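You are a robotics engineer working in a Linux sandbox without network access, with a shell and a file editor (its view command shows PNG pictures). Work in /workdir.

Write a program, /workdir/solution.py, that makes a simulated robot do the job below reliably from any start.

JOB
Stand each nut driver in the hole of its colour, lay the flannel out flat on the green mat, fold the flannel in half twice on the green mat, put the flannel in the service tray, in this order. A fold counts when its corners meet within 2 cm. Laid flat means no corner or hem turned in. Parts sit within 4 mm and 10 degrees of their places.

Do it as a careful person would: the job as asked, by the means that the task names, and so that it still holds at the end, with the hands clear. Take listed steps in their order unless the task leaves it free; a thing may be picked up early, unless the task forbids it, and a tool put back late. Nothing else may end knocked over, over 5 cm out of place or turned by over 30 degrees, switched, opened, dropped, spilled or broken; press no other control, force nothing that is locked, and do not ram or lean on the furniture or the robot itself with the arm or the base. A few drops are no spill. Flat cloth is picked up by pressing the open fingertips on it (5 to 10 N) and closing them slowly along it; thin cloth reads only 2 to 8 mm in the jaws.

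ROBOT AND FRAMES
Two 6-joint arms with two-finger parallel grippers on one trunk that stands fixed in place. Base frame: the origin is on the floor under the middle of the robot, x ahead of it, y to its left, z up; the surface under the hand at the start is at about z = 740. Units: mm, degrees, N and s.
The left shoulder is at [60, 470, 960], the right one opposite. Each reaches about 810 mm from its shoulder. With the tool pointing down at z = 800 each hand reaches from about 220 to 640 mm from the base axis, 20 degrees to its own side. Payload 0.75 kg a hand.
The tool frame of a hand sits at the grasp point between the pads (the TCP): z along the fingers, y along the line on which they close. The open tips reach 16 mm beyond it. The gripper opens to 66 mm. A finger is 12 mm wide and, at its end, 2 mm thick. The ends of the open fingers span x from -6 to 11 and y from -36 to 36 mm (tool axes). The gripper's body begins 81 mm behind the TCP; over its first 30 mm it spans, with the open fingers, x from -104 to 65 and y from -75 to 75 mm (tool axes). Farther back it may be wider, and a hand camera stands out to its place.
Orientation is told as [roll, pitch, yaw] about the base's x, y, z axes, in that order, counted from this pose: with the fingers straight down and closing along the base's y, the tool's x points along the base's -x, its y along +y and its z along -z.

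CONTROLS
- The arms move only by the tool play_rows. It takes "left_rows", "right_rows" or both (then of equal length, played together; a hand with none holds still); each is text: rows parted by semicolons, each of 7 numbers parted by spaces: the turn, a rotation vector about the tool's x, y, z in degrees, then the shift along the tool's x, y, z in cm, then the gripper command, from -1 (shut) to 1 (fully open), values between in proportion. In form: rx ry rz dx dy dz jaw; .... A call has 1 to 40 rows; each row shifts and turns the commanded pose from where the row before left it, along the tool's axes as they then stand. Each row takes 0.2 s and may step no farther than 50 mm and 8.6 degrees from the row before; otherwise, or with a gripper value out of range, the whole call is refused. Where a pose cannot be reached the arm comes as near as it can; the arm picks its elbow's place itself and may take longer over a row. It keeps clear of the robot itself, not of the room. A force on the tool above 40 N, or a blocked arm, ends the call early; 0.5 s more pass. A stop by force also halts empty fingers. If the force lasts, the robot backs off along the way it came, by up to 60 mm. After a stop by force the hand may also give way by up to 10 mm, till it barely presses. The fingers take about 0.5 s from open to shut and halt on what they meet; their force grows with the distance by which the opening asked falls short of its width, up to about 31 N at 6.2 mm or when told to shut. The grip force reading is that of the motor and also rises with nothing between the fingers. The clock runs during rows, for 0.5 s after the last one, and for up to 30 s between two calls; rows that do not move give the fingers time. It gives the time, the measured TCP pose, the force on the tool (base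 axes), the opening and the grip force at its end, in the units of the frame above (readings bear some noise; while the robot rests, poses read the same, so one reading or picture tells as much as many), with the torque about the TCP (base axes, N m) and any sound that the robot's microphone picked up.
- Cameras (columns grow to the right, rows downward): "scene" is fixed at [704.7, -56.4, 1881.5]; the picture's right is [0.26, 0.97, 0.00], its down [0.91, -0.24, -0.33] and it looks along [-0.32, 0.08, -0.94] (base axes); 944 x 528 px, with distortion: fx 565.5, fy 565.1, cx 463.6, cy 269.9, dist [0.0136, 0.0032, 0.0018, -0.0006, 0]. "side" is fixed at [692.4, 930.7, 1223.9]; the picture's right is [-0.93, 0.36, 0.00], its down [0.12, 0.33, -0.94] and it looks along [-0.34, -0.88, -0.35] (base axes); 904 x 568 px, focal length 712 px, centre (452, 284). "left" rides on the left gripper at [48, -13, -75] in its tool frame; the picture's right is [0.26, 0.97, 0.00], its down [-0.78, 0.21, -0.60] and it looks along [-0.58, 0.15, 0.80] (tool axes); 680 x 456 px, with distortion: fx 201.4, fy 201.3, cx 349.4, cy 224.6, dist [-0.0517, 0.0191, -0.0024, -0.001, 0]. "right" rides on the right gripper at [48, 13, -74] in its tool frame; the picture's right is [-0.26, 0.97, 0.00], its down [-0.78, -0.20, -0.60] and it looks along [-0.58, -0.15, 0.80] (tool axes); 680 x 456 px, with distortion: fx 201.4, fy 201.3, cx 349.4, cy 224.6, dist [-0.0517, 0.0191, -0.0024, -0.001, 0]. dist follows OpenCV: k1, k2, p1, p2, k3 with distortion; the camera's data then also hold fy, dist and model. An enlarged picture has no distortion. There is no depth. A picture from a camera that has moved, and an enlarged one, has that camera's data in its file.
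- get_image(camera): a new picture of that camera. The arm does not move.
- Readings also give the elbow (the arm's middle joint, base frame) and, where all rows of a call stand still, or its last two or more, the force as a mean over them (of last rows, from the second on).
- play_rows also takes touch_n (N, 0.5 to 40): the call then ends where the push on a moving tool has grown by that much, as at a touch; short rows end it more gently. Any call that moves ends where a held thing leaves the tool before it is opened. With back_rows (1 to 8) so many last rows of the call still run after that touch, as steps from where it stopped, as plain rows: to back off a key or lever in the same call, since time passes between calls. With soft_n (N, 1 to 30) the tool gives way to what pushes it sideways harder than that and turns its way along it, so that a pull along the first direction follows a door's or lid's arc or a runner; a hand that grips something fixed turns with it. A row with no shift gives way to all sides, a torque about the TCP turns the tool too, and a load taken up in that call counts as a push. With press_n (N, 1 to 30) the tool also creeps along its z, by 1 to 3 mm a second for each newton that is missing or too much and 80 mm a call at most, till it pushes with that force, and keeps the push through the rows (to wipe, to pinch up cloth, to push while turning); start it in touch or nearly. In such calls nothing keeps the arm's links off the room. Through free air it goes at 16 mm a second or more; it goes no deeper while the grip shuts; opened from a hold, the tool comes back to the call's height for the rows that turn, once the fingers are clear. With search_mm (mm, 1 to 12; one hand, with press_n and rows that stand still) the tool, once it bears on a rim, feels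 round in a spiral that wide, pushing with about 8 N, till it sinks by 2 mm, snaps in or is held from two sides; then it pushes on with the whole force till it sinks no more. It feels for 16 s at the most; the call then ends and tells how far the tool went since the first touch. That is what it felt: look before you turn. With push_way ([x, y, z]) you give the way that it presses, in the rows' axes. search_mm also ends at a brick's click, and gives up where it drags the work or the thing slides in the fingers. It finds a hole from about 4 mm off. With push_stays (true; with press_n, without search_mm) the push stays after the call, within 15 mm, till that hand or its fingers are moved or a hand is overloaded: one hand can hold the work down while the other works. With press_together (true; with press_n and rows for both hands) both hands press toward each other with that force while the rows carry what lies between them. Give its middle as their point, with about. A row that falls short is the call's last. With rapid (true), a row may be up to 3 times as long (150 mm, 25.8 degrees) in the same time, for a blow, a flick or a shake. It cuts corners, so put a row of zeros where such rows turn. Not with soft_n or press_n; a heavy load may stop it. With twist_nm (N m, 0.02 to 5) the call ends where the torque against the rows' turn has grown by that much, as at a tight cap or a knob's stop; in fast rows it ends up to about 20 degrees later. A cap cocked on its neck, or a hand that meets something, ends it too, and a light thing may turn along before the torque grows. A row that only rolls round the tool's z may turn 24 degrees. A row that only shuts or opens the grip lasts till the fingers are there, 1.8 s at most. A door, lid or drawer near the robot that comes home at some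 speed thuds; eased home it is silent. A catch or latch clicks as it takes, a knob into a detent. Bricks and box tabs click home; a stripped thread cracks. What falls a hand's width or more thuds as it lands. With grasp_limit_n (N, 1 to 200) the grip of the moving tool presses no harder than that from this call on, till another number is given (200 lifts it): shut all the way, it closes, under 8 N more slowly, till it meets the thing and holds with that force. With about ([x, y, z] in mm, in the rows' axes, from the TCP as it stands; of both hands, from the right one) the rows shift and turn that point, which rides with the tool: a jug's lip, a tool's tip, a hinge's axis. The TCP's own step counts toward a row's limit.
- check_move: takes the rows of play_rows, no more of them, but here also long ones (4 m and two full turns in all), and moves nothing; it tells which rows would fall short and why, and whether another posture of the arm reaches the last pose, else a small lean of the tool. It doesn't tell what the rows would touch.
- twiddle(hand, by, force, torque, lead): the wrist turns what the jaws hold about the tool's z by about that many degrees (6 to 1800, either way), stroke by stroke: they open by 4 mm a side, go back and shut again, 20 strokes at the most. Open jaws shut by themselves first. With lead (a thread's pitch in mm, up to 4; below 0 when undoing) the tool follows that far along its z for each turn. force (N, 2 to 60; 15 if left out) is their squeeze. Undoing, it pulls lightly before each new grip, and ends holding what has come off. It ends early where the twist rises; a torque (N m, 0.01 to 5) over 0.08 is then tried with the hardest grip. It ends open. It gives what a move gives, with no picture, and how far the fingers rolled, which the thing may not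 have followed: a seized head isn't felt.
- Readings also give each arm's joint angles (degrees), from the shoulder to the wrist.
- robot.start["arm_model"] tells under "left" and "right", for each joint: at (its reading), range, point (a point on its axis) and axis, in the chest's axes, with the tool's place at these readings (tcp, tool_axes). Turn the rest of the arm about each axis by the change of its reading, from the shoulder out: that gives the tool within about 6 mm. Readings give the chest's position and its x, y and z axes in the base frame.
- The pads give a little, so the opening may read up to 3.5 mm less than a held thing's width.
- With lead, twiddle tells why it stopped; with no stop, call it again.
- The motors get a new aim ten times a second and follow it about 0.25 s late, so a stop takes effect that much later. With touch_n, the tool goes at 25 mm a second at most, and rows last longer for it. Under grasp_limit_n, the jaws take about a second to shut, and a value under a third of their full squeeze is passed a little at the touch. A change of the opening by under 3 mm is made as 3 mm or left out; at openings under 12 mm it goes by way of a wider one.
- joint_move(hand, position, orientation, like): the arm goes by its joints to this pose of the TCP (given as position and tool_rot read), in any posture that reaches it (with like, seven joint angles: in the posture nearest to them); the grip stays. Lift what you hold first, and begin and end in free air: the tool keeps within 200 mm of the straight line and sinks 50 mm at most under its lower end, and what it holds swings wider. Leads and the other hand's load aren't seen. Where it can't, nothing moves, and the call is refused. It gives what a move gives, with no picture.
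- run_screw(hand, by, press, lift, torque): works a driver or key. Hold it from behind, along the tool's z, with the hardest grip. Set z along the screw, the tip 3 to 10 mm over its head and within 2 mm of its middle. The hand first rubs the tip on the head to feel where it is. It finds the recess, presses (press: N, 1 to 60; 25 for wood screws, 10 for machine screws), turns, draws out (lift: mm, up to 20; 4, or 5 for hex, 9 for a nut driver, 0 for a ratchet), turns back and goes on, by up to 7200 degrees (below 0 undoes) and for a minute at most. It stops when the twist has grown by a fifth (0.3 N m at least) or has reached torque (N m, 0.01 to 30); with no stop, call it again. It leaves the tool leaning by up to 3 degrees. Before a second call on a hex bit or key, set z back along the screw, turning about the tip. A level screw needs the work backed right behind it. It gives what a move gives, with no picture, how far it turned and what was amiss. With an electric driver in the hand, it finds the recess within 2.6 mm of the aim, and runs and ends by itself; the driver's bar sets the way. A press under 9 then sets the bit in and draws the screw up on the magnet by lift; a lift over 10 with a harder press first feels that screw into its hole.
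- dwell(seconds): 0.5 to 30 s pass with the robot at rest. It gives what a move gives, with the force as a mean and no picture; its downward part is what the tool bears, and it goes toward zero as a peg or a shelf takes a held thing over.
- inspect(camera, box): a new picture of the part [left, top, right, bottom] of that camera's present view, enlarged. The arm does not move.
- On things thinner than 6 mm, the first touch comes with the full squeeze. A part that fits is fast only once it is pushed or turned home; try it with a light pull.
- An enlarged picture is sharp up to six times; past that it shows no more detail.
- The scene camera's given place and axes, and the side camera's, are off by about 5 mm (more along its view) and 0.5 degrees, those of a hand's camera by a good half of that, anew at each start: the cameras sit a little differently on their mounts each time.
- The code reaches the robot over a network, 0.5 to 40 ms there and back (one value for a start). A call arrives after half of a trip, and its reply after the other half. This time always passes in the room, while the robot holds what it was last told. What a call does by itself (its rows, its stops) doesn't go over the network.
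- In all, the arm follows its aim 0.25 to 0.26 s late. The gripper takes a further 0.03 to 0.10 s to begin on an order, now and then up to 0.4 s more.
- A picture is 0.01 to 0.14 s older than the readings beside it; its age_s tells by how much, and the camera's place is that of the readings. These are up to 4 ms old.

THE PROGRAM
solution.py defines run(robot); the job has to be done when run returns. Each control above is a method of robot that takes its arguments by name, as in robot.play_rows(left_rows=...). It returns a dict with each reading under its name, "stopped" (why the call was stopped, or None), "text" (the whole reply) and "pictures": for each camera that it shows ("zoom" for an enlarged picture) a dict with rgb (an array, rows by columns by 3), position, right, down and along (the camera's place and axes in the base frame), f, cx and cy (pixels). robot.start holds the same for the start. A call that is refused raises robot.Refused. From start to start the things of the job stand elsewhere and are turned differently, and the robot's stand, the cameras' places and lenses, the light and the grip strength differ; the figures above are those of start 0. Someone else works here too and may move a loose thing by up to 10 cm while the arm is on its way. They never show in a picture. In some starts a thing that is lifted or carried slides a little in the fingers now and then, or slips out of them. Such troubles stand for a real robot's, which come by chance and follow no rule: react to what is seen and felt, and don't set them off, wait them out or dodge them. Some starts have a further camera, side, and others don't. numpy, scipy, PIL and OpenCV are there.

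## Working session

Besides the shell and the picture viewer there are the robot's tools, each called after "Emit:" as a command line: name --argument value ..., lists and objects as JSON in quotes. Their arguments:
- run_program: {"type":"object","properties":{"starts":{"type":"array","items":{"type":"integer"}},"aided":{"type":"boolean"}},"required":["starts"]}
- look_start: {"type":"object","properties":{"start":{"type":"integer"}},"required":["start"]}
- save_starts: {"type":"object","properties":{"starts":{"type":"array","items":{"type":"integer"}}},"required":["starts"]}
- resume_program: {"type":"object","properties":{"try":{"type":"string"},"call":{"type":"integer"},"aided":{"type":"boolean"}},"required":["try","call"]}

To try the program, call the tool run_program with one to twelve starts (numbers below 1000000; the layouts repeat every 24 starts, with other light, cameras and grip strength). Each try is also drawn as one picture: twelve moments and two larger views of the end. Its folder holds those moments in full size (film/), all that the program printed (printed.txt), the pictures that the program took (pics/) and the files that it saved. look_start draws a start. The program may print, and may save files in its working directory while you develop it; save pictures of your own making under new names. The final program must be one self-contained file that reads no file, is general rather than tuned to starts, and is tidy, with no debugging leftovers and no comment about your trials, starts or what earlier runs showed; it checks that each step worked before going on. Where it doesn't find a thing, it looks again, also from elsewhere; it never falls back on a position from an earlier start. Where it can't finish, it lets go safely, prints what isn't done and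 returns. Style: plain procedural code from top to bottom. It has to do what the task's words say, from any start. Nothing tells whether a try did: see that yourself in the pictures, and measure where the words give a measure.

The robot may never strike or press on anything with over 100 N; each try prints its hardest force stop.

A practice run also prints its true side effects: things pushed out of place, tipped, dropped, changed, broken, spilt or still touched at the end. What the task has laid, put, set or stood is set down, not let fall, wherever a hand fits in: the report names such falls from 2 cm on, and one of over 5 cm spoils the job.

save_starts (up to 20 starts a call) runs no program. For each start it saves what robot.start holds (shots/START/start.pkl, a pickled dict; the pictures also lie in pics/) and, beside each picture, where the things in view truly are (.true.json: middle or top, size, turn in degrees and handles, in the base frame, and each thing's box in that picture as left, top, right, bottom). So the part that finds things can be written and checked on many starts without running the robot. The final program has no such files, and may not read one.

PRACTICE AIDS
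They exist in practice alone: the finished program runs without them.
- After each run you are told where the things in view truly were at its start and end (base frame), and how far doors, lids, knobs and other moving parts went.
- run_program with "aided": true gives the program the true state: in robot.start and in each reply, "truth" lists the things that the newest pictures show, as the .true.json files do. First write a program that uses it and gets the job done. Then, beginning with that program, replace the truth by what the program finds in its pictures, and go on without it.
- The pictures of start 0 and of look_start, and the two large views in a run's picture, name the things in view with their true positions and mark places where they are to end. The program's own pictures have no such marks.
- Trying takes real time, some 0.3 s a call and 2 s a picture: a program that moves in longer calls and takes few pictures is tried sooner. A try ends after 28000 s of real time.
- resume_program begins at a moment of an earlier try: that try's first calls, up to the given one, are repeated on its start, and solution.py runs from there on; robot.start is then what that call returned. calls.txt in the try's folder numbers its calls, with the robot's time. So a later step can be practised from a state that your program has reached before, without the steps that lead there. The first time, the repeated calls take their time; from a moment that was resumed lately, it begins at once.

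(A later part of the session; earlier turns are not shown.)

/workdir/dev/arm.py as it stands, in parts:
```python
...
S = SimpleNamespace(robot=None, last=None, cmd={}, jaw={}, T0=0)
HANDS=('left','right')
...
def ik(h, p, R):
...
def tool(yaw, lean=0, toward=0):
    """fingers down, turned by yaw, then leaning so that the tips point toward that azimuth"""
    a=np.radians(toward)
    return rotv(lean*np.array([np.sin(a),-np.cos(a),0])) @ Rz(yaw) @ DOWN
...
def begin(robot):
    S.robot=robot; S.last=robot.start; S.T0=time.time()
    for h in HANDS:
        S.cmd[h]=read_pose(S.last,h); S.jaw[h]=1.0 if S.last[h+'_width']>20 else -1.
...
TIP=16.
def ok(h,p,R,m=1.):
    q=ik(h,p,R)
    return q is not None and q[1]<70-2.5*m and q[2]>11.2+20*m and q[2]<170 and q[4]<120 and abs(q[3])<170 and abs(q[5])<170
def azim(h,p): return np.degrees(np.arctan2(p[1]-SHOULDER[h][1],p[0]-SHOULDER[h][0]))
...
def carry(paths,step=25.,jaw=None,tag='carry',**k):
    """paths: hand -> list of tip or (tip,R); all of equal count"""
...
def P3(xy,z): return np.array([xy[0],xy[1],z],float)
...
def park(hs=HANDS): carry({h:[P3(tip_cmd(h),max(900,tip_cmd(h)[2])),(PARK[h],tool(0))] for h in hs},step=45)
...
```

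Emit:
resume_program --try "runs/005_start0" --call 13 --aided true

```text
start 0: the program ran to its end; ended at 73 s after 25 calls; force stops 0; side effects: none; picture: runs/006_start0/film.png
truly, at the start (base frame, mm): service tray middle [413.0, 282.0, 769.0], turned -90.0 degrees; red nut driver middle [393.0, 213.0, 756.0], turned -90.0 degrees; orange nut driver middle [393.0, 397.0, 756.0], turned -90.0 degrees; yellow nut driver middle [393.0, 167.0, 756.0], turned -90.0 degrees; green nut driver middle [393.0, 305.0, 756.0], turned -90.0 degrees; blue nut driver middle [394.0, 351.0, 756.0], turned -90.0 degrees; black nut driver middle [393.0, 259.0, 756.0], turned -90.0 degrees; flannel middle [411.0, -124.0, 763.0], its own corners [[483.0, -144.0, 743.0], [396.0, -236.0, 744.0], [305.0, -163.0, 741.0], [476.0, -35.0, 741.0]], 19% lying open; green mat top [440.0, -128.0, 740.0], turned -90.0 degrees; service tray top [392.0, 282.0, 746.0], turned -90.0 degrees
truly, at the end (base frame, mm): service tray middle [413.0, 282.0, 769.0], turned -90.0 degrees; red nut driver middle [393.0, 213.0, 756.0], turned -90.0 degrees; orange nut driver middle [393.0, 397.0, 756.0], turned -90.0 degrees; yellow nut driver middle [393.0, 167.0, 756.0], turned -90.0 degrees; green nut driver middle [393.0, 305.0, 756.0], turned -90.0 degrees; blue nut driver middle [394.0, 351.0, 756.0], turned -90.0 degrees; black nut driver middle [393.0, 259.0, 756.0], turned -90.0 degrees; flannel middle [442.0, -143.0, 749.0], its own corners [[500.0, -325.0, 741.0], [456.0, -196.0, 763.0], [259.0, 19.0, 741.0], [519.0, -253.0, 741.0]], 32% lying open; green mat top [440.0, -128.0, 740.0], turned -90.0 degrees; service tray top [392.0, 282.0, 746.0], turned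 -90.0 degrees; folded blue work t-shirt middle [463.0, 621.0, 769.0], turned -89.0 degrees; folded blue work t-shirt middle [480.0, 626.0, 749.0], turned -91.0 degrees
3 -0.7  0.1] F [-2.4  4.3  4.9] w 36.0 g 0.3 
grip     real 22 t 45.0 | l p [285.7   0.4 757.7] e [ 2.1 -1.7  0. ] F [-1.3  5.2  8.8] w 0.0 g 2.6 
   pinch pose right [ 483. -315.] yaw 0 lean 0
carry    real 28 t 47.9 | r p [ 486.  -318.3  780.4] e [ 3.5 -3.2  4.4] F [1.9 0.2 2.2] w 36.0 g 0.1 
touch    real 33 t 49.8 | r p [ 487.4 -317.6  759.6] e [ 8.4 -5.9 18.6] F [-2.1 -0.3  2.1] w 36.0 g 0.2 stopped in row 7 (right hand): the force on the tool changed by as much as was asked; the commanded pose now lies on the row's line, as far along as the tool got
grip     real 35 t 50.7 | r p [ 488.2 -317.4  759.6] e [0.8 0.2 0. ] F [-3.9 -1.4  5.9] w 35.6 g 0.1 
grip     real 49 t 57.0 | r p [ 489.9 -316.3  758.5] e [ 1.7  1.1 -1.1] F [-4.  -0.9  9.3] w 0.0 g 0.9 
carry    real 53 t 61.3 | l p [ 513.9   14.9 1071.2] e [ 0.2 -1.4 -2.1] F [ 10.7 -11.9   3.8] w 0.0 g 1.9 | r p [ 517.3 -284.3 1074.8] e [-0.3 -2.9 -1. ] F [-10.9  -5.6  -7.2] w 0.0 g 0.1 
   flannel [[500.0, -325.0, 741.0], [456.0, -196.0, 763.0], [253.0, 8.0, 741.0], [519.0, -253.0, 741.0]] open 0.32 top 773.0 {}
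carry    real 56 t 62.6 | l p [ 513.7   22.3 1071.9] e [ 0.  -6.  -1.4] F [-12.5  13.3  -6.6] w 0.0 g 1.7 | r p [ 517.7 -287.3 1074.3] e [ 0.1  6.1 -1.5] F [-10.   -3.7  -6.1] w 0.0 g 0.0 stopped in row 3 (right hand): the force on the tool changed by as much as was asked; the commanded pose now lies on the row's line, as far along as the tool got
dist 302.154362391361
   flannel [[500.0, -325.0, 741.0], [456.0, -196.0, 763.0], [253.0, 8.0, 741.0], [519.0, -253.0, 741.0]] open 0.32 top 773.0 {}
carry    real 61 t 67.4 | l p [273.    9.7 758.2] e [ 3.  -1.3 -9.8] F [  5.  -11.4   0.2] w 0.0 g 2.0 | r p [ 278.7 -276.5  768.4] e [8.7 4.6 0.4] F [ 3.3  2.  -2.6] w 0.0 g 0.1 
open     real 63 t 68.5 | l p [273.5  10.  758.5] e [ 3.5 -1.  -9.5] F [ 5.1 -8.3 -3.9] w 30.0 g 0.0 | r p [ 278.1 -276.7  767.6] e [ 8.1  4.4 -0.4] F [ 3.7  2.7 -2.8] w 30.0 g 0.1 
carry    real 64 t 69.6 | l p [272.   13.7 823.4] e [  2.    2.7 -14.6] F [-0.3  1.  -3.6] w 30.0 g 0.1 | r p [ 271.6 -282.4  832.6] e [ 1.6 -1.3 -5.4] F [-0.6 -1.1 -3.6] w 30.0 g 0.1 
carry    real 65 t 72.5 | l p [ 250.4  425.9 1011.7] e [ 0.4 -4.1 -4.3] F [ 5.2 -0.8  2.6] w 30.0 g 0.1 | r p [ 248.8 -514.5 1007.9] e [-1.2  5.5 -8.1] F [-0.1  1.2 -5. ] w 30.0 g 0.1 
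   flannel [[500.0, -325.0, 741.0], [456.0, -196.0, 763.0], [259.0, 19.0, 741.0], [519.0, -253.0, 741.0]] open 0.32 top 773.0 {}
   sides [138.1 292.4 376.3  74.5] diag [420.   87.8]
```

```bash
cd /workdir; head -12 runs/006_start0/printed.txt | cut -c1-200; ls runs/006_start0/film runs/006_start0/pics
```

```text
   flannel [[503.0, -307.0, 741.0], [455.0, -195.0, 763.0], [264.0, 23.0, 741.0], [518.0, -253.0, 741.0]] open 0.31 top 775.0 {}
   sides [123.8 290.7 375.1  56. ] diag [407.5  88.4]
   pinch pose left [279.   3.] yaw -55 lean 0
carry    real 4 t 35.5 | l p [283.5   3.7 776.4] e [4.8 0.9 0.4] F [ 0.8 -3.   2.5] w 36.0 g 0.0 
touch    real 6 t 37.4 | l p [283.3   2.8 757.6] e [ 9.6  1.1 16.6] F [-0.7  0.8  1.8] w 36.0 g 0.1 stopped in row 7 (left hand): the force on the tool changed by as much as was asked; the commanded p
grip     real 9 t 38.3 | l p [283.6   2.1 757.7] e [ 0.3 -0.7  0.1] F [-2.4  4.3  4.9] w 36.0 g 0.3 
grip     real 22 t 45.0 | l p [285.7   0.4 757.7] e [ 2.1 -1.7  0. ] F [-1.3  5.2  8.8] w 0.0 g 2.6 
   pinch pose right [ 483. -315.] yaw 0 lean 0
carry    real 28 t 47.9 | r p [ 486.  -318.3  780.4] e [ 3.5 -3.2  4.4] F [1.9 0.2 2.2] w 36.0 g 0.1 
touch    real 33 t 49.8 | r p [ 487.4 -317.6  759.6] e [ 8.4 -5.9 18.6] F [-2.1 -0.3  2.1] w 36.0 g 0.2 stopped in row 7 (right hand): the force on the tool changed by as much as was asked; the comman
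grip     real 35 t 50.7 | r p [ 488.2 -317.4  759.6] e [0.8 0.2 0. ] F [-3.9 -1.4  5.9] w 35.6 g 0.1 
grip     real 49 t 57.0 | r p [ 489.9 -316.3  758.5] e [ 1.7  1.1 -1.1] F [-4.  -0.9  9.3] w 0.0 g 0.9 
runs/006_start0/film:
00_0s.png
01_7s.png
02_14s.png
03_25s.png
04_31s.png
05_32s.png
06_45s.png
07_51s.png
08_57s.png
09_63s.png
10_69s.png
11_73s.png

runs/006_start0/pics:
018_zoom.json
018_zoom.png
020_scene.json
020_scene.png
021_zoom.json
021_zoom.png
035_side.json
035_side.png
036_zoom.json
036_zoom.png
039_zoom.json
039_zoom.png
040_zoom.json
040_zoom.png
041_left.json
041_left.png
042_right.json
042_right.png
048_zoom.json
048_zoom.png
049_zoom.json
049_zoom.png
```

View /workdir/runs/006_start0/film.png

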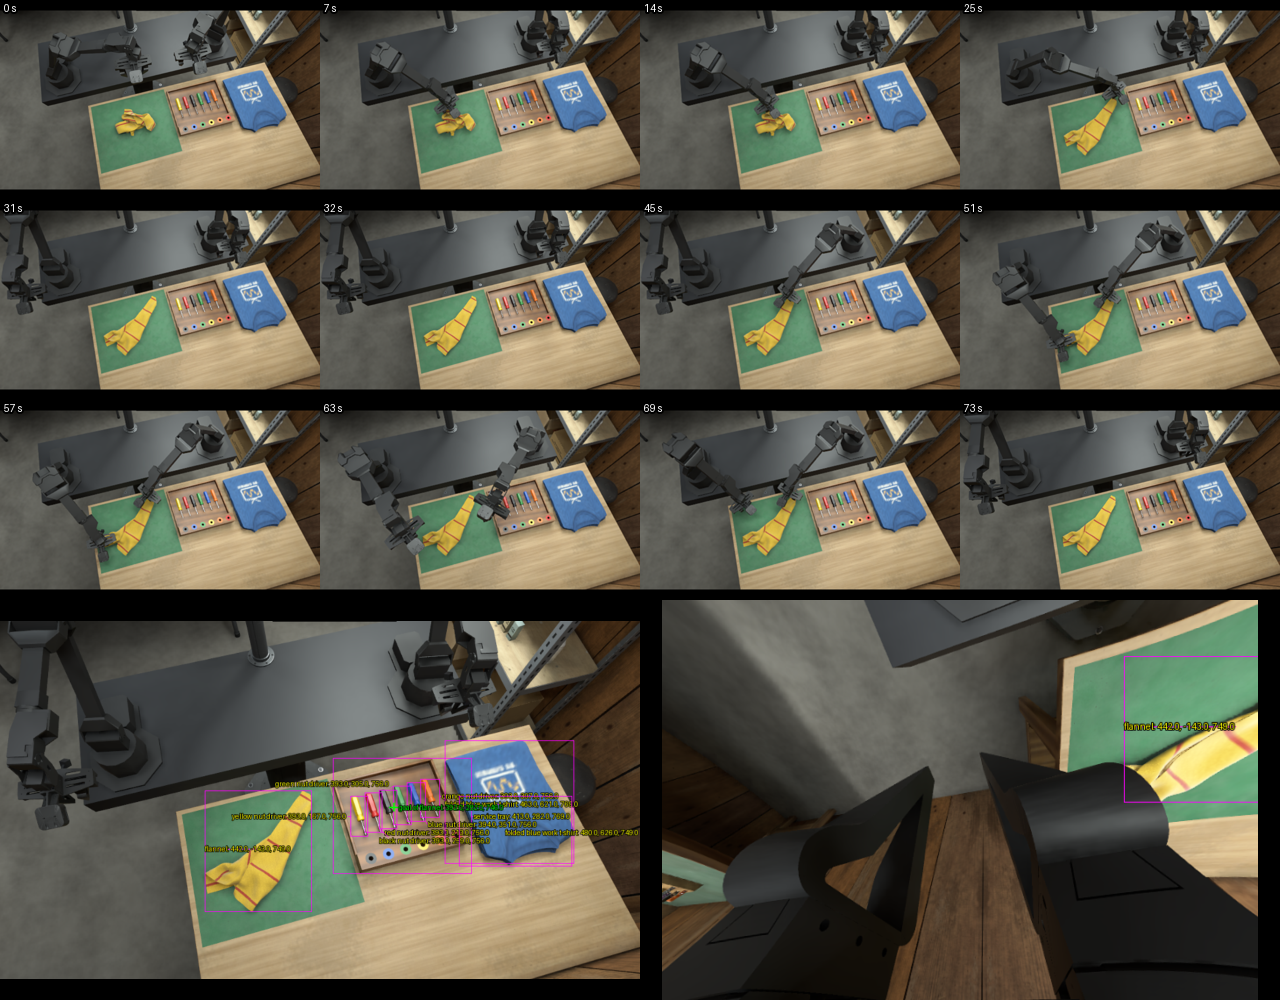

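```bash
cd /workdir; cat dev/base.py dev/arm.py > solution.py; cat >> solution.py <<'E'
def run(robot):
    begin(robot)
    T=[o for o in robot.start['truth'] if o['name']=='service tray' and 'centre' in o][0]['centre']
    M=np.array([T[0]+27,T[1]-410,740.]); out=[]
    rng=np.random.default_rng(T[0]+T[1] if isinstance(T[0],int) else int(T[0]+T[1]))
    park()
    for h in HANDS:
        k=0
        while k<22:
            if h=='left': xy=np.array([T[0]+rng.uniform(-120,120),T[1]+rng.uniform(-350,100)])
            else: xy=M[:2]+[rng.uniform(-160,120),rng.uniform(-200,300)]
            tip=P3(xy,rng.uniform(850,960)); az=azim(h,tip)
            yaw=az+rng.uniform(-70,70); R=tool(yaw,rng.choice([0,0,15,30]),az+rng.uniform(-30,30))
            q=ik(h,tip-TIP*R[:,2],R)
            if not ok(h,tip-TIP*R[:,2],R) or q[4]<20: continue
            k+=1
            carry({h:[(tip,R)]},step=45,jaw=1)
            if k%2==0: carry({h:[(tip+[0,0,10],R),(tip,R)]})
            g=robot.get_image(camera=h)
            out.append(dict(h=h,pic=g['pictures'][h],r={k:v for k,v in S.last.items() if k.startswith(h)},cmd=S.cmd[h]))
        park([h])
    pickle.dump(dict(T=T,M=M,data=out,scene=robot.get_image(camera='scene')['pictures']['scene']),open('calib.pkl','wb'))
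E
```

```text
(no output)
```

Emit:
run_program --starts '[0,1,2,3,5,6]' --aided true

```text
start 0: the program ran to its end; ended at 120 s after 114 calls; force stops 0; side effects: none; picture: runs/007_start0/film.png
truly, at the start (base frame, mm): service tray middle [413.0, 282.0, 769.0], turned -90.0 degrees; red nut driver middle [393.0, 213.0, 756.0], turned -90.0 degrees; orange nut driver middle [393.0, 397.0, 756.0], turned -90.0 degrees; yellow nut driver middle [393.0, 167.0, 756.0], turned -90.0 degrees; green nut driver middle [393.0, 305.0, 756.0], turned -90.0 degrees; blue nut driver middle [394.0, 351.0, 756.0], turned -90.0 degrees; black nut driver middle [393.0, 259.0, 756.0], turned -90.0 degrees; flannel middle [411.0, -124.0, 763.0], its own corners [[483.0, -144.0, 743.0], [396.0, -236.0, 744.0], [305.0, -163.0, 741.0], [476.0, -35.0, 741.0]], 19% lying open; green mat top [440.0, -128.0, 740.0], turned -90.0 degrees; service tray top [392.0, 282.0, 746.0], turned -90.0 degrees
truly, at the end (base frame, mm): service tray middle [413.0, 282.0, 769.0], turned -90.0 degrees; red nut driver middle [393.0, 213.0, 756.0], turned -90.0 degrees; orange nut driver middle [393.0, 397.0, 756.0], turned -90.0 degrees; yellow nut driver middle [393.0, 167.0, 756.0], turned -90.0 degrees; green nut driver middle [393.0, 305.0, 756.0], turned -90.0 degrees; blue nut driver middle [394.0, 351.0, 756.0], turned -90.0 degrees; black nut driver middle [393.0, 259.0, 756.0], turned -90.0 degrees; flannel middle [411.0, -124.0, 763.0], its own corners [[483.0, -144.0, 743.0], [396.0, -236.0, 744.0], [305.0, -163.0, 741.0], [476.0, -35.0, 741.0]], 19% lying open; green mat top [440.0, -128.0, 740.0], turned -90.0 degrees; service tray top [392.0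, 282.0, 746.0], turned -90.0 degrees; folded blue work t-shirt middle [463.0, 621.0, 769.0], turned -89.0 degrees; folded blue work t-shirt middle [480.0, 626.0, 749.0], turned -91.0 degrees
real 73 t 81.9 | r p [ 526.4 -253.9  930.8] e [ 0.9  1.3 -9.2] F [13.7  6.9  0.8] w 66.0 g 0.0 
carry    real 74 t 82.8 | r p [ 525.7 -254.   932.4] e [ 0.2  1.2 -7.6] F [11.2  3.7  0.3] w 66.0 g 0.1 
carry    real 75 t 84.3 | r p [ 409.5 -109.3  872.5] e [1.1 2.2 5.1] F [2.1 2.  2.5] w 66.0 g 0.0 
carry    real 77 t 85.3 | r p [ 368.7 -160.9  891.1] e [ 0.6  2.5 -4.6] F [ 6.6  5.5 -0.9] w 66.0 g 0.1 
carry    real 77 t 86.2 | r p [ 367.6 -162.2  894.7] e [-0.5  1.2 -1. ] F [3.8 2.7 0. ] w 66.0 g 0.0 
carry    real 79 t 88.3 | r p [ 549.6 -114.5  938.9] e [-1.8  0.8 -1.2] F [-12.9  -9.5  -3.5] w 66.0 g 0.1 
carry    real 81 t 90.4 | r p [ 288.4 -196.3  943.9] e [ 2.2 -0.8  0.3] F [5.  4.8 0.1] w 66.0 g 0.0 
carry    real 82 t 91.3 | r p [ 287.9 -196.9  945.7] e [ 1.7 -1.4  2.1] F [1.9 0.8 1.7] w 66.0 g 0.1 
carry    real 83 t 92.4 | r p [ 394.  -123.7  948.2] e [-4.2 -1.5 -0. ] F [-6.6 -7.1 -0.6] w 66.0 g 0.1 
carry    real 85 t 94.0 | r p [ 489.8 -239.   955.5] e [-2.5 -0.5  0. ] F [-10.   -5.5  -2.4] w 66.0 g 0.1 
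carry    real 85 t 94.9 | r p [ 492.5 -237.8  960.1] e [0.2 0.7 4.6] F [-1.5 -0.7  2. ] w 66.0 g 0.0 
carry    real 87 t 96.8 | r p [ 390.6 -253.1  883.7] e [ 2.5 -0.9 -3.3] F [ 7.7  4.8 -1.3] w 66.0 g 0.0 
carry    real 89 t 98.5 | r p [ 542.2 -182.   889.8] e [-2.9 -4.6 -1.4] F [-7.2 -6.4  0.2] w 66.0 g 0.2 
carry    real 90 t 99.4 | r p [ 546.  -179.4  893.6] e [ 0.9 -2.   2.4] F [-1.2 -2.   1.6] w 66.0 g 0.0 
carry    real 92 t 101.4 | r p [459.  -65.4 926.1] e [ 0.5 -1.3  0.9] F [-11.3 -13.7  -2.5] w 66.0 g 0.0 
carry    real 95 t 104.4 | r p [ 396.5 -149.   956.9] e [ 0.1  2.8 -5.8] F [7.8 8.  1.1] w 66.0 g 0.2 
carry    real 96 t 105.3 | r p [ 395.7 -149.5  958.7] e [-0.7  2.3 -4. ] F [5.8 6.8 0.2] w 66.0 g 0.0 
carry    real 98 t 108.8 | r p [435.2 -85.6 907.7] e [ 0.7 -4.1  0.2] F [ -9.1 -10.4  -1.3] w 66.0 g 0.1 
carry    real 100 t 110.7 | r p [ 489.5 -215.6  877.8] e [-0.2  2.8 -6.3] F [ 6.8  4.9 -3.1] w 66.0 g 0.2 
carry    real 101 t 111.6 | r p [ 489.9 -215.4  884. ] e [ 0.2  3.  -0.1] F [4.6 3.5 1. ] w 66.0 g 0.0 
carry    real 103 t 114.0 | r p [ 336.6 -249.9  891. ] e [ 3.8 -0.5 -1.7] F [ 5.7  4.1 -1.5] w 66.0 g 0.1 
carry    real 105 t 116.0 | r p [541.4 -40.4 948.7] e [ 0.2 -4.8 -1. ] F [-10.2 -11.1  -2.4] w 66.0 g 0.0 
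carry    real 105 t 116.8 | r p [543.8 -38.  953.5] e [ 2.6 -2.4  3.8] F [2.9 2.2 3.2] w 66.0 g 0.1 
carry    real 108 t 120.5 | r p [ 253.3 -518.9 1014.3] e [ 3.3  1.1 -1.7] F [ 4.1 -0.3  2.8] w 66.0 g 0.0

start 1: the program ran to its end; ended at 117 s after 114 calls; force stops 0; side effects: none; picture: runs/007_start1/film.png
truly, at the start (base frame, mm): service tray middle [463.0, 232.0, 769.0], turned -90.0 degrees; red nut driver middle [444.0, 163.0, 756.0], turned -90.0 degrees; orange nut driver middle [443.0, 347.0, 756.0], turned -90.0 degrees; yellow nut driver middle [443.0, 117.0, 756.0], turned -90.0 degrees; green nut driver middle [443.0, 255.0, 756.0], turned -90.0 degrees; blue nut driver middle [444.0, 301.0, 756.0], turned -90.0 degrees; black nut driver middle [443.0, 209.0, 756.0], turned -90.0 degrees; flannel middle [410.0, -200.0, 761.0], its own corners [[486.0, -192.0, 750.0], [431.0, -313.0, 745.0], [331.0, -288.0, 741.0], [440.0, -108.0, 741.0]], 19% lying open; green mat top [490.0, -178.0, 740.0], turned -90.0 degrees; service tray top [442.0, 232.0, 746.0], turned -90.0 degrees
truly, at the end (base frame, mm): service tray middle [463.0, 232.0, 769.0], turned -90.0 degrees; red nut driver middle [444.0, 163.0, 756.0], turned -90.0 degrees; orange nut driver middle [443.0, 347.0, 756.0], turned -90.0 degrees; yellow nut driver middle [443.0, 117.0, 756.0], turned -90.0 degrees; green nut driver middle [443.0, 255.0, 756.0], turned -90.0 degrees; blue nut driver middle [444.0, 301.0, 756.0], turned -90.0 degrees; black nut driver middle [443.0, 209.0, 756.0], turned -90.0 degrees; flannel middle [410.0, -200.0, 761.0], its own corners [[486.0, -192.0, 750.0], [431.0, -313.0, 745.0], [331.0, -288.0, 741.0], [440.0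, -108.0, 741.0]], 19% lying open; green mat top [490.0, -178.0, 740.0], turned -90.0 degrees; service tray top [442.0, 232.0, 746.0], turned -90.0 degrees; folded blue work t-shirt middle [514.0, 571.0, 769.0], turned -89.0 degrees; folded blue work t-shirt middle [531.0, 576.0, 749.0], turned -91.0 degrees
72 t 75.0 | r p [ 539.7 -288.1  953. ] e [-2.6  0.4 -2.5] F [-12.4  -5.   -3. ] w 66.0 g 0.0 
carry    real 73 t 76.0 | r p [ 543.1 -287.5  957.1] e [0.8 1.  1.6] F [3.3 2.4 2.5] w 66.0 g 0.1 
carry    real 75 t 78.0 | r p [ 439.5 -300.7  881.5] e [ 1.4  1.5 -5.5] F [ 8.7  3.5 -1.2] w 66.0 g 0.1 
carry    real 77 t 79.5 | r p [ 590.6 -228.4  887.7] e [-4.3 -1.9 -3.5] F [-9.2 -4.8  0.2] w 66.0 g 0.1 
carry    real 77 t 80.5 | r p [ 593.8 -227.2  891.3] e [-1.1 -0.7  0.1] F [-4.8 -2.6  1.4] w 66.0 g 0.1 
carry    real 79 t 82.4 | r p [ 508.3 -114.   924.3] e [-0.2  0.1 -0.9] F [-13.3 -10.2  -2.8] w 66.0 g 0.0 
carry    real 81 t 85.4 | r p [ 446.1 -197.8  955.4] e [-0.3  4.  -7.3] F [9.3 6.7 0.2] w 66.0 g 0.1 
carry    real 82 t 86.3 | r p [ 445.9 -198.6  957.4] e [-0.5  3.2 -5.3] F [7.5 5.6 1.6] w 66.0 g 0.1 
carry    real 85 t 90.0 | r p [ 483.8 -132.5  906.8] e [-0.7 -1.  -0.7] F [-12.2 -10.   -1.4] w 66.0 g 0.0 
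carry    real 87 t 92.0 | r p [ 538.4 -262.3  874.3] e [-1.3  5.1 -9.8] F [ 8.   4.6 -2.2] w 66.0 g 0.1 
carry    real 88 t 93.0 | r p [ 538.4 -262.2  880.7] e [-1.3  5.2 -3.4] F [3.6 2.8 0.2] w 66.0 g 0.1 
carry    real 89 t 95.3 | r p [ 383.6 -294.9  889.2] e [ 0.8  4.5 -3.5] F [ 6.4  3.5 -0.9] w 66.0 g 0.1 
carry    real 92 t 97.4 | r p [589.3 -84.7 946.5] e [-1.7  0.1 -3.2] F [-14.1 -12.2  -3.2] w 66.0 g 0.1 
carry    real 93 t 98.3 | r p [591.4 -83.3 951.1] e [0.4 1.5 1.4] F [4.2 3.5 3.3] w 66.0 g 0.1 
carry    real 94 t 99.9 | r p [ 520.7 -225.9  888.9] e [  1.7   3.1 -10.9] F [12.9  7.3 -1.3] w 66.0 g 0.0 
carry    real 96 t 101.5 | r p [ 355.4 -354.4  906.7] e [ 2.   4.  -2.9] F [ 5.6  2.7 -0.5] w 66.0 g 0.1 
carry    real 96 t 102.5 | r p [ 354.3 -355.2  910.6] e [0.9 3.2 1. ] F [1.8 1.  1.8] w 66.0 g 0.1 
carry    real 99 t 104.2 | r p [ 414.4 -348.   924.2] e [-0.   3.5 -2.4] F [ 5.4  3.2 -0.4] w 66.0 g 0.0 
carry    real 101 t 107.2 | r p [ 513.4 -351.   894.6] e [-3.9  3.4 -2.5] F [-9.6 -2.3 -0.7] w 66.0 g 0.1 
carry    real 102 t 108.2 | r p [ 515.3 -350.6  896.4] e [-2.   3.8 -0.7] F [-3.7 -0.7  1.8] w 66.0 g 0.0 
carry    real 105 t 112.0 | r p [ 428.9 -310.3  957.1] e [ 0.4  3.5 -2.9] F [ 7.1  2.7 -0.2] w 66.0 g 0.1 
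carry    real 107 t 113.7 | r p [ 504.3 -328.   953.1] e [-2.7 -0.7 -3.6] F [-9.8 -3.3 -2.2] w 66.0 g 0.1 
carry    real 107 t 114.7 | r p [ 508.3 -327.1  958.5] e [1.3 0.2 1.8] F [ 1.3 -0.1  3.2] w 66.0 g 0.0 
carry    real 110 t 117.1 | r p [ 252.1 -518.8 1012.3] e [ 2.1  1.2 -3.7] F [ 5.7 -1.   2.2] w 66.0 g 0.1

start 2: the program ran to its end; ended at 133 s after 114 calls; force stops 0; side effects: none; picture: runs/007_start2/film.png
truly, at the start (base frame, mm): service tray middle [413.0, 82.0, 769.0], turned -90.0 degrees; red nut driver middle [394.0, 13.0, 756.0], turned -90.0 degrees; orange nut driver middle [393.0, 197.0, 756.0], turned -90.0 degrees; yellow nut driver middle [393.0, -33.0, 756.0], turned -90.0 degrees; green nut driver middle [393.0, 105.0, 756.0], turned -90.0 degrees; blue nut driver middle [394.0, 151.0, 756.0], turned -90.0 degrees; black nut driver middle [393.0, 59.0, 756.0], turned -90.0 degrees; flannel middle [466.0, -285.0, 764.0], its own corners [[543.0, -294.0, 741.0], [452.0, -400.0, 742.0], [355.0, -336.0, 741.0], [515.0, -232.0, 742.0]], 19% lying open; green mat top [440.0, -328.0, 740.0], turned -90.0 degrees; service tray top [392.0, 82.0, 746.0], turned -90.0 degrees
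truly, at the end (base frame, mm): service tray middle [413.0, 82.0, 769.0], turned -90.0 degrees; red nut driver middle [394.0, 13.0, 756.0], turned -90.0 degrees; orange nut driver middle [393.0, 197.0, 756.0], turned -90.0 degrees; yellow nut driver middle [393.0, -33.0, 756.0], turned -90.0 degrees; green nut driver middle [393.0, 105.0, 756.0], turned -90.0 degrees; blue nut driver middle [394.0, 151.0, 756.0], turned -90.0 degrees; black nut driver middle [393.0, 59.0, 756.0], turned -90.0 degrees; flannel middle [466.0, -285.0, 764.0], its own corners [[543.0, -294.0, 741.0], [452.0, -400.0, 742.0], [355.0, -336.0, 741.0], [515.0, -232.0, 742.0]], 19% lying open; green mat top [440.0, -328.0, 740.0], turned -90.0 degrees; service tray top [392.0, 82.0, 746.0], turned -90.0 degrees; folded blue work t-shirt middle [464.0, 421.0, 769.0], turned -89.0 degrees; folded blue work t-shirt middle [481.0, 426.0, 749.0], turned -91.0 degrees
 77 t 85.6 | r p [ 382.9 -110.2  893.6] e [ 0.8  0.8 -5.9] F [ 4.5  6.6 -2.4] w 66.0 g 0.1 
carry    real 78 t 86.5 | r p [ 383.1 -111.4  898.3] e [ 1.  -0.4 -1.2] F [4.2 4.5 0.9] w 66.0 g 0.0 
carry    real 81 t 89.0 | r p [ 496.9 -438.2  895.2] e [-4.2  2.4 -2.4] F [-9.6 -0.4 -0.9] w 66.0 g 0.1 
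carry    real 83 t 91.2 | r p [ 430.1 -118.   889.6] e [-3.8 -2.3 -1.7] F [-5.1 -6.1  1.7] w 66.0 g 0.1 
carry    real 84 t 92.1 | r p [ 432.7 -115.9  892.7] e [-1.2 -0.2  1.4] F [-1.3 -1.7  1.7] w 66.0 g 0.1 
carry    real 86 t 94.2 | r p [ 308.1 -114.9  892.7] e [ 2.7 -0.3 -3.5] F [ 5.2  5.1 -1.5] w 66.0 g 0.0 
carry    real 88 t 96.1 | r p [ 429.2 -353.2  957.1] e [-5.7  1.2 -4.6] F [-5.1 -2.4 -2.2] w 66.0 g 0.0 
carry    real 88 t 97.0 | r p [ 431.9 -352.7  962.1] e [-3.   1.7  0.4] F [-1.8 -0.8  0.2] w 66.0 g 0.0 
carry    real 90 t 98.9 | r p [398.1 -55.9 916.7] e [-1.1 -2.1 -1.4] F [-8.  -8.5 -1.9] w 66.0 g 0.1 
carry    real 92 t 101.7 | r p [ 355.7 -144.4  939. ] e [ 0.2  1.1 -4.6] F [ 6.2  6.8 -0.2] w 66.0 g 0.1 
carry    real 93 t 102.6 | r p [ 355.5 -144.7  942.1] e [-0.   0.8 -1.5] F [5.3 5.1 0. ] w 66.0 g 0.0 
carry    real 96 t 104.6 | r p [ 436.6 -413.7  911. ] e [0.9 2.1 2.7] F [1.3 0.6 3.5] w 66.0 g 0.1 
carry    real 99 t 108.7 | r p [319.9 -74.  949.7] e [-0.1 -3.5 -1.1] F [-5.2 -7.9 -1.2] w 66.0 g 0.0 
carry    real 100 t 109.7 | r p [321.7 -71.4 954.3] e [ 1.7 -0.9  3.5] F [-0.2  0.   2.6] w 66.0 g 0.2 
carry    real 104 t 114.6 | r p [ 427.7 -273.7  908. ] e [-1.9  1.5  1.8] F [-5.4 -2.4  0. ] w 66.0 g 0.1 
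carry    real 106 t 117.8 | r p [ 395.8 -407.6  866.8] e [ 0.5  2.9 -3.4] F [ 6.3  2.8 -1.3] w 66.0 g 0.1 
carry    real 107 t 118.7 | r p [ 394.8 -408.2  869.5] e [-0.5  2.3 -0.7] F [0.1 0.2 0.6] w 66.0 g 0.2 
carry    real 108 t 120.0 | r p [ 450.  -447.6  960.1] e [ -3.4   2.3 -11. ] F [-0.5 -0.8 -4.1] w 66.0 g 0.1 
carry    real 110 t 122.3 | r p [ 421.9 -415.5  896.1] e [1.6 2.5 0.7] F [ 4.3 -0.1  1.1] w 66.0 g 0.0 
carry    real 111 t 123.3 | r p [ 421.8 -415.4  898.1] e [1.5 2.6 2.7] F [1.5 1.  3. ] w 66.0 g 0.0 
carry    real 113 t 125.0 | r p [ 443.8 -503.5  932.6] e [-2.   4.3 -3.2] F [-8.3  1.8 -0.9] w 66.0 g 0.0 
carry    real 115 t 128.7 | r p [ 325.  -291.2  948.4] e [ 0.8 -1.6 -3. ] F [ 2.5  1.7 -1.8] w 66.0 g 0.1 
carry    real 116 t 129.6 | r p [ 325.1 -290.4  951.9] e [ 0.9 -0.8  0.5] F [2.6 1.1 0.5] w 66.0 g 0.1 
carry    real 119 t 133.4 | r p [ 248.8 -517.8 1009.9] e [-1.2  2.2 -6.1] F [ 0.  -0.6 -3.4] w 66.0 g 0.0

start 3: the program ran to its end; ended at 124 s after 114 calls; force stops 0; side effects: none; picture: runs/007_start3/film.png
truly, at the start (base frame, mm): service tray middle [463.0, 332.0, 769.0], turned -90.0 degrees; red nut driver middle [444.0, 263.0, 756.0], turned -90.0 degrees; orange nut driver middle [443.0, 447.0, 756.0], turned -90.0 degrees; yellow nut driver middle [443.0, 217.0, 756.0], turned -90.0 degrees; green nut driver middle [443.0, 355.0, 756.0], turned -90.0 degrees; blue nut driver middle [444.0, 401.0, 756.0], turned -90.0 degrees; black nut driver middle [443.0, 309.0, 756.0], turned -90.0 degrees; flannel middle [478.0, -79.0, 763.0], its own corners [[552.0, -91.0, 741.0], [474.0, -187.0, 743.0], [370.0, -134.0, 741.0], [547.0, 18.0, 741.0]], 20% lying open; green mat top [490.0, -78.0, 740.0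], turned -90.0 degrees; service tray top [442.0, 332.0, 746.0], turned -90.0 degrees
truly, at the end (base frame, mm): service tray middle [463.0, 332.0, 769.0], turned -90.0 degrees; red nut driver middle [444.0, 263.0, 756.0], turned -90.0 degrees; orange nut driver middle [443.0, 447.0, 756.0], turned -90.0 degrees; yellow nut driver middle [443.0, 217.0, 756.0], turned -90.0 degrees; green nut driver middle [443.0, 355.0, 756.0], turned -90.0 degrees; blue nut driver middle [444.0, 401.0, 756.0], turned -90.0 degrees; black nut driver middle [443.0, 309.0, 756.0], turned -90.0 degrees; flannel middle [478.0, -79.0, 763.0], its own corners [[552.0, -91.0, 741.0], [474.0, -187.0, 743.0], [370.0, -134.0, 741.0], [547.0, 18.0, 741.0]], 20% lying open; green mat top [490.0, -78.0, 740.0], turned -90.0 degrees; service tray top [442.0, 332.0, 746.0], turned -90.0 degrees; folded blue work t-shirt middle [514.0, 671.0, 769.0], turned -89.0 degrees
al 78 t 86.7 | r p [414.2 -32.2 966.2] e [ 1.4 -6.  -6.3] F [-7.3 -6.4 -2.4] w 65.9 g 0.1 
carry    real 79 t 87.6 | r p [415.9 -29.8 971.6] e [ 3.1 -3.6 -0.9] F [1.5 0.5 2.6] w 65.9 g 0.0 
carry    real 81 t 90.0 | r p [ 486.2 -261.4  872.5] e [2.3 0.6 3.1] F [ 0.4 -0.6  1.9] w 65.9 g 0.1 
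carry    real 83 t 92.2 | r p [437.9  48.2 912.1] e [-0.2 -4.7 -7.6] F [ -7.8 -11.3  -0.5] w 65.9 g 0.0 
carry    real 83 t 93.1 | r p [440.2  50.6 915.1] e [ 2.1 -2.3 -4.6] F [1.3 1.4 2.5] w 65.9 g 0.1 
carry    real 85 t 94.9 | r p [ 406.4 -175.8  933.4] e [ 2.4 -0.4 -8. ] F [ 6.1  5.1 -1.6] w 65.9 g 0.0 
carry    real 87 t 96.0 | r p [ 458.  -179.1  890.8] e [ 0.2 -0.9  2.7] F [0.3 1.1 3.4] w 65.9 g 0.0 
carry    real 87 t 97.0 | r p [ 457.9 -178.8  890.3] e [ 0.1 -0.6  2.2] F [0.9 1.3 3. ] w 65.9 g 0.1 
carry    real 89 t 99.1 | r p [ 484.9 -140.2  913.6] e [ 0.5 -5.5 -3.5] F [-9.1 -8.  -0.4] w 65.9 g 0.0 
carry    real 91 t 100.9 | r p [ 398.1 -207.3  915. ] e [ 2.1 -3.7 -5.5] F [ 5.2  3.3 -1.8] w 65.9 g 0.0 
carry    real 91 t 101.8 | r p [ 397.9 -207.5  919.3] e [ 1.9 -3.9 -1.2] F [4.5 1.  1. ] w 65.9 g 0.0 
carry    real 93 t 103.0 | r p [ 517.6 -232.   889.9] e [-4.1 -3.1 -2.6] F [-5.6 -2.1  0.2] w 65.9 g 0.0 
carry    real 96 t 106.3 | r p [ 547.8 -115.8  923.3] e [-0.3 -6.8 -5.9] F [-8.5 -7.5 -1.1] w 65.9 g 0.0 
carry    real 97 t 107.3 | r p [ 550.2 -113.7  928.7] e [ 2.1 -4.7 -0.5] F [-0.3 -2.   1.8] w 65.9 g 0.0 
carry    real 99 t 110.3 | r p [ 555.7 -219.9  945.4] e [-1.6  0.6 -2.5] F [-8.4 -4.  -0.2] w 65.9 g 0.0 
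carry    real 101 t 112.2 | r p [379.6 -36.6 938.9] e [ -1.1  -0.7 -15.4] F [ 7.1 10.9  0.5] w 65.9 g 0.0 
carry    real 101 t 113.2 | r p [379.9 -37.1 940.4] e [ -0.8  -1.2 -13.9] F [6.6 9.5 1.1] w 65.9 g 0.1 
carry    real 103 t 115.5 | r p [390.5 -65.3 898.1] e [-1.7 -2.9 -4.3] F [-7.5 -8.  -0.7] w 65.9 g 0.0 
carry    real 104 t 116.7 | r p [ 382.6 -130.4  888. ] e [ -0.9  -0.6 -10.4] F [ 7.5  8.  -1.3] w 65.9 g 0.0 
carry    real 105 t 117.6 | r p [ 382.5 -130.9  891.7] e [-1.  -1.1 -6.7] F [5.1 5.7 0.2] w 65.9 g 0.1 
carry    real 106 t 118.8 | r p [ 438.8 -129.3  897.3] e [ -0.7  -2.6 -11.6] F [ 8.2  6.8 -2.1] w 65.9 g 0.1 
carry    real 108 t 120.1 | r p [ 335.2 -155.   927.8] e [ 3.2 -3.2 -7.2] F [ 4.8  5.4 -1.6] w 65.9 g 0.0 
carry    real 109 t 121.1 | r p [ 334.  -155.9  931.9] e [ 2.  -4.1 -3.1] F [2.2 1.7 0.8] w 65.9 g 0.0 
carry    real 111 t 124.4 | r p [ 247.9 -519.2 1013. ] e [-2.1  0.8 -3. ] F [ 1.1  0.3 -3.1] w 65.9 g 0.0

start 5: the program ran to its end; ended at 133 s after 114 calls; force stops 0; side effects: none; picture: runs/007_start5/film.png
truly, at the start (base frame, mm): service tray middle [513.0, 232.0, 769.0], turned -90.0 degrees; red nut driver middle [494.0, 163.0, 756.0], turned -90.0 degrees; orange nut driver middle [493.0, 347.0, 756.0], turned -90.0 degrees; yellow nut driver middle [493.0, 117.0, 756.0], turned -90.0 degrees; green nut driver middle [493.0, 255.0, 756.0], turned -90.0 degrees; blue nut driver middle [494.0, 301.0, 756.0], turned -90.0 degrees; black nut driver middle [493.0, 209.0, 756.0], turned -90.0 degrees; flannel middle [542.0, -197.0, 764.0], its own corners [[618.0, -202.0, 741.0], [539.0, -300.0, 741.0], [455.0, -277.0, 743.0], [613.0, -91.0, 741.0]], 19% lying open; green mat top [540.0,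 -178.0, 740.0], turned -90.0 degrees; service tray top [492.0, 232.0, 746.0], turned -90.0 degrees
truly, at the end (base frame, mm): service tray middle [513.0, 232.0, 769.0], turned -90.0 degrees; red nut driver middle [494.0, 163.0, 756.0], turned -90.0 degrees; orange nut driver middle [493.0, 347.0, 756.0], turned -90.0 degrees; yellow nut driver middle [493.0, 117.0, 756.0], turned -90.0 degrees; green nut driver middle [493.0, 255.0, 756.0], turned -90.0 degrees; blue nut driver middle [494.0, 301.0, 756.0], turned -90.0 degrees; black nut driver middle [493.0, 209.0, 756.0], turned -90.0 degrees; flannel middle [542.0, -197.0, 764.0], its own corners [[618.0, -202.0, 741.0], [539.0, -300.0, 741.0], [455.0, -277.0, 743.0], [613.0, -91.0, 741.0]], 19% lying open; service tray top [492.0, 232.0, 746.0], turned -90.0 degrees; folded blue work t-shirt middle [564.0, 571.0, 769.0], turned -89.0 degrees; folded blue work t-shirt middle [581.0, 576.0, 749.0], turned -91.0 degrees
 p [ 413.2 -372.3  880.2] e [-0.2  3.8 -5.3] F [ 6.7  1.9 -2.7] w 66.0 g 0.1 
carry    real 77 t 87.3 | r p [ 412.  -372.7  883.7] e [-1.4  3.4 -1.8] F [0.5 0.8 0. ] w 66.0 g 0.0 
carry    real 78 t 88.9 | r p [ 454.2 -182.7  864.4] e [-4.1 -3.2 -2.4] F [-5.9 -3.8  0.9] w 66.0 g 0.2 
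carry    real 80 t 92.0 | r p [ 413.2 -113.2  900.1] e [ -1.7  -5.3 -14.1] F [ 0.4  0.3 -4. ] w 66.0 g 0.0 
carry    real 81 t 92.9 | r p [ 415.4 -110.1  907.9] e [ 0.5 -2.2 -6.3] F [4.2 3.9 0.2] w 66.0 g 0.1 
carry    real 84 t 96.9 | r p [ 399.8 -256.7  968.1] e [-0.6  2.9 -6.6] F [ 7.   4.8 -1. ] w 66.0 g 0.1 
carry    real 86 t 99.0 | r p [416.2  15.6 940.4] e [-0.9 -1.5 -0.8] F [ -8.  -11.8  -2.6] w 66.0 g 0.1 
carry    real 87 t 99.9 | r p [418.2  17.2 942.7] e [1.1 0.1 1.5] F [2.9 3.3 2.7] w 66.0 g 0.1 
carry    real 88 t 102.0 | r p [ 476.1 -309.   916.8] e [ 0.4  4.8 -8.1] F [ 7.9  3.3 -0.6] w 66.0 g 0.0 
carry    real 90 t 103.5 | r p [ 517.4 -365.7  960. ] e [-1.5  3.4 -7.6] F [ 8.4  2.9 -1. ] w 66.0 g 0.0 
carry    real 90 t 104.5 | r p [ 517.8 -365.9  962.4] e [-1.1  3.2 -5.2] F [5.  1.4 0.6] w 66.0 g 0.0 
carry    real 93 t 107.6 | r p [ 427.  -111.3  916.7] e [-1.3 -3.5 -2.2] F [-7.3 -7.7 -1.3] w 66.0 g 0.1 
carry    real 95 t 109.7 | r p [ 636.8 -347.3  911.5] e [-4.  -1.5 -3.7] F [-9.9 -1.9  0.5] w 66.0 g 0.1 
carry    real 95 t 110.6 | r p [ 639.7 -344.8  915.2] e [-1.1  1.   0. ] F [-0.7 -0.3  2. ] w 66.0 g 0.1 
carry    real 98 t 114.2 | r p [544.4 -54.  958.6] e [-1.1 -1.9 -2.5] F [-10.2 -10.2  -2.4] w 66.0 g 0.0 
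carry    real 101 t 117.5 | r p [ 530.3 -155.1  930.7] e [-1.7  1.8 -0.7] F [-13.8  -9.3  -3.5] w 66.0 g 0.0 
carry    real 102 t 118.4 | r p [ 531.  -154.9  928.4] e [-1.  2. -3.] F [5.6 3.7 2.7] w 66.0 g 0.1 
carry    real 103 t 119.8 | r p [ 382.6 -135.1  940.5] e [-0.5  1.4 -6.1] F [7.3 7.2 0.6] w 66.0 g 0.1 
carry    real 105 t 121.9 | r p [ 560.8 -209.3  961.7] e [-3.  -1.7 -3.7] F [-8.6 -3.9 -1.4] w 66.0 g 0.1 
carry    real 105 t 122.8 | r p [ 563.6 -207.6  966.2] e [-0.2  0.   0.8] F [-0.9 -0.9  1.6] w 66.0 g 0.1 
carry    real 107 t 125.5 | r p [ 610.7 -245.4  865.5] e [-4.7  2.2 -3.6] F [-9.  -4.8  1.7] w 66.0 g 0.0 
carry    real 110 t 128.4 | r p [ 546.7 -164.   872.1] e [ -0.1  -1.6 -12.6] F [10.9  6.  -2. ] w 66.0 g 0.0 
carry    real 111 t 129.4 | r p [ 546.6 -164.   877.2] e [-0.2 -1.6 -7.5] F [ 6.9  4.4 -1.1] w 66.0 g 0.0 
carry    real 114 t 133.2 | r p [ 251.  -518.3 1014.1] e [ 1.   1.7 -1.9] F [ 4.4 -0.7  2.1] w 66.0 g 0.1

start 6: the program ran to its end; ended at 136 s after 114 calls; force stops 0; side effects: none; picture: runs/007_start6/film.png
truly, at the start (base frame, mm): service tray middle [413.0, 182.0, 769.0], turned -90.0 degrees; red nut driver middle [393.0, 113.0, 756.0], turned -90.0 degrees; orange nut driver middle [393.0, 297.0, 756.0], turned -90.0 degrees; yellow nut driver middle [393.0, 67.0, 756.0], turned -90.0 degrees; green nut driver middle [393.0, 205.0, 756.0], turned -90.0 degrees; blue nut driver middle [394.0, 251.0, 756.0], turned -90.0 degrees; black nut driver middle [393.0, 159.0, 756.0], turned -90.0 degrees; flannel middle [441.0, -161.0, 761.0], its own corners [[517.0, -167.0, 753.0], [447.0, -267.0, 744.0], [343.0, -223.0, 741.0], [506.0, -54.0, 741.0]], 19% lying open; green mat top [440.0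, -228.0, 740.0], turned -90.0 degrees; service tray top [392.0, 182.0, 746.0], turned -90.0 degrees
truly, at the end (base frame, mm): service tray middle [413.0, 182.0, 769.0], turned -90.0 degrees; red nut driver middle [393.0, 113.0, 756.0], turned -90.0 degrees; orange nut driver middle [393.0, 297.0, 756.0], turned -90.0 degrees; yellow nut driver middle [393.0, 67.0, 756.0], turned -90.0 degrees; green nut driver middle [393.0, 205.0, 756.0], turned -90.0 degrees; blue nut driver middle [394.0, 251.0, 756.0], turned -90.0 degrees; black nut driver middle [393.0, 159.0, 756.0], turned -90.0 degrees; flannel middle [441.0, -161.0, 761.0], its own corners [[517.0, -167.0, 753.0], [447.0, -267.0, 744.0], [343.0, -223.0, 741.0], [506.0, -54.0, 741.0]], 19% lying open; service tray top [392.0, 182.0, 746.0], turned -90.0 degrees; folded blue work t-shirt middle [463.0, 521.0, 769.0], turned -89.0 degrees; folded blue work t-shirt middle [480.0, 526.0, 749.0], turned -91.0 degrees
rry    real 80 t 94.2 | r p [ 384.  -359.4  899.9] e [-0.2  3.4 -2.9] F [ 6.2  0.8 -1.2] w 66.0 g 0.1 
carry    real 80 t 95.1 | r p [ 384.3 -359.9  904.3] e [0.1 2.9 1.5] F [-0.1  0.1  1.6] w 66.0 g 0.0 
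carry    real 82 t 96.8 | r p [ 297.8 -223.   935.4] e [2.7 0.1 0.4] F [ 5.   3.4 -1. ] w 66.0 g 0.0 
carry    real 84 t 99.6 | r p [ 465.4 -246.4  874.8] e [-4.3  2.7  0.7] F [-6.2 -3.2  1.1] w 66.0 g 0.0 
carry    real 85 t 100.5 | r p [ 467.5 -245.7  876.6] e [-2.2  3.4  2.5] F [-1.4 -1.7  2.4] w 66.0 g 0.0 
carry    real 87 t 102.4 | r p [285.3 -10.3 925. ] e [-2.5 -1.3  1. ] F [-2.8 -7.6 -1.6] w 66.0 g 0.1 
carry    real 89 t 105.6 | r p [ 466.4 -385.6  910.1] e [-3.6  3.2 -1.6] F [-7.2 -2.2 -1. ] w 66.0 g 0.0 
carry    real 90 t 106.5 | r p [ 468.5 -385.2  912.7] e [-1.5  3.6  1. ] F [-1.6 -0.7  1.8] w 66.0 g 0.0 
carry    real 92 t 108.0 | r p [ 289.2 -398.   934. ] e [ 2.   1.2 -0.5] F [3.8 0.7 0.5] w 66.0 g 0.1 
carry    real 94 t 110.1 | r p [ 504.3 -175.7  955.8] e [-1.8 -0.  -0.6] F [-10.   -6.7  -2.3] w 66.0 g 0.1 
carry    real 95 t 111.0 | r p [ 507.  -173.6  961.2] e [0.9 2.1 4.8] F [0.4 0.8 3. ] w 66.0 g 0.1 
carry    real 96 t 112.4 | r p [ 341.7 -216.5  967.9] e [ 2.  -0.5 -0.5] F [4.5 3.7 0.6] w 66.0 g 0.0 
carry    real 98 t 114.7 | r p [ 498.5 -201.7  892.5] e [-4.4 -0.   0.2] F [-7.2 -5.2  0.2] w 66.0 g 0.0 
carry    real 99 t 115.6 | r p [ 501.2 -200.2  894.5] e [-1.7  1.5  2.2] F [-3.8 -2.2  0.8] w 66.0 g 0.2 
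carry    real 101 t 119.2 | r p [ 338.5 -407.6  912.6] e [-0.3  4.8 -1.7] F [4.6 3.3 0.3] w 66.0 g 0.0 
carry    real 103 t 121.6 | r p [304.1 -48.1 964.3] e [-1.2 -3.4  0.4] F [-4.3 -7.  -1.6] w 66.0 g 0.1 
carry    real 104 t 122.5 | r p [305.6 -45.1 968.4] e [ 0.3 -0.4  4.5] F [ 0. -1.  3.] w 66.0 g 0.0 
carry    real 106 t 124.8 | r p [ 498.  -220.2  935.9] e [-2.9  0.  -0.2] F [-9.  -5.6 -2.3] w 66.0 g 0.0 
carry    real 108 t 126.9 | r p [431.5 -24.3 873.8] e [-0.4  2.   6.1] F [1.4 0.3 3.4] w 66.0 g 0.0 
carry    real 109 t 127.8 | r p [432.  -24.3 872.8] e [0.1 2.  5.1] F [-0.1  0.3  2.9] w 66.0 g 0.1 
carry    real 111 t 130.2 | r p [408.6  15.2 958.6] e [ 0.5 -1.7  0.6] F [ -4.3 -10.1  -2.1] w 66.0 g 0.0 
carry    real 112 t 131.8 | r p [301.   41.5 919.9] e [-0.3 -2.2  2.5] F [ -4.9 -10.6  -1.6] w 66.0 g 0.0 
carry    real 113 t 132.7 | r p [302.   44.  924.3] e [0.7 0.3 6.9] F [ 0.1 -0.2  2.1] w 66.0 g 0.2 
carry    real 116 t 136.4 | r p [ 247.8 -518.9 1011.9] e [-2.2  1.1 -4.1] F [-2.6  1.2 -3.9] w 66.0 g 0.0
```

```bash
cd /workdir; ls -la --time-style=full-iso runs/*/calib.pkl; for d in runs/00[7-9]* runs/01*; do tail -1 $d/printed.txt | cut -c1-100; done; df -h /workdir
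```

```text
-rw-r--r-- 1 agent agent 42474580 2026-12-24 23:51:00.481755479 +0000 runs/007_start0/calib.pkl
-rw-r--r-- 1 agent agent 42474580 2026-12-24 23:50:56.113755320 +0000 runs/007_start1/calib.pkl
-rw-r--r-- 1 agent agent 42474580 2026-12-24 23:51:07.713755743 +0000 runs/007_start2/calib.pkl
-rw-r--r-- 1 agent agent 42474580 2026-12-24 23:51:02.153755540 +0000 runs/007_start3/calib.pkl
-rw-r--r-- 1 agent agent 42474580 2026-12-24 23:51:04.277755618 +0000 runs/007_start5/calib.pkl
-rw-r--r-- 1 agent agent 42474580 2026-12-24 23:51:07.369755731 +0000 runs/007_start6/calib.pkl
carry    real 108 t 120.5 | r p [ 253.3 -518.9 1014.3] e [ 3.3  1.1 -1.7] F [ 4.1 -0.3  2.8] w 66.0 
carry    real 110 t 117.1 | r p [ 252.1 -518.8 1012.3] e [ 2.1  1.2 -3.7] F [ 5.7 -1.   2.2] w 66.0 
carry    real 119 t 133.4 | r p [ 248.8 -517.8 1009.9] e [-1.2  2.2 -6.1] F [ 0.  -0.6 -3.4] w 66.0 
carry    real 111 t 124.4 | r p [ 247.9 -519.2 1013. ] e [-2.1  0.8 -3. ] F [ 1.1  0.3 -3.1] w 65.9 
carry    real 114 t 133.2 | r p [ 251.  -518.3 1014.1] e [ 1.   1.7 -1.9] F [ 4.4 -0.7  2.1] w 66.0 
carry    real 116 t 136.4 | r p [ 247.8 -518.9 1011.9] e [-2.2  1.1 -4.1] F [-2.6  1.2 -3.9] w 66.0 
Filesystem      Size  Used Avail Use% Mounted on
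/dev/vda        252G  2.0G   80G   3% /tail: cannot open 'runs/01*/printed.txt' for reading: No such file or directory
```

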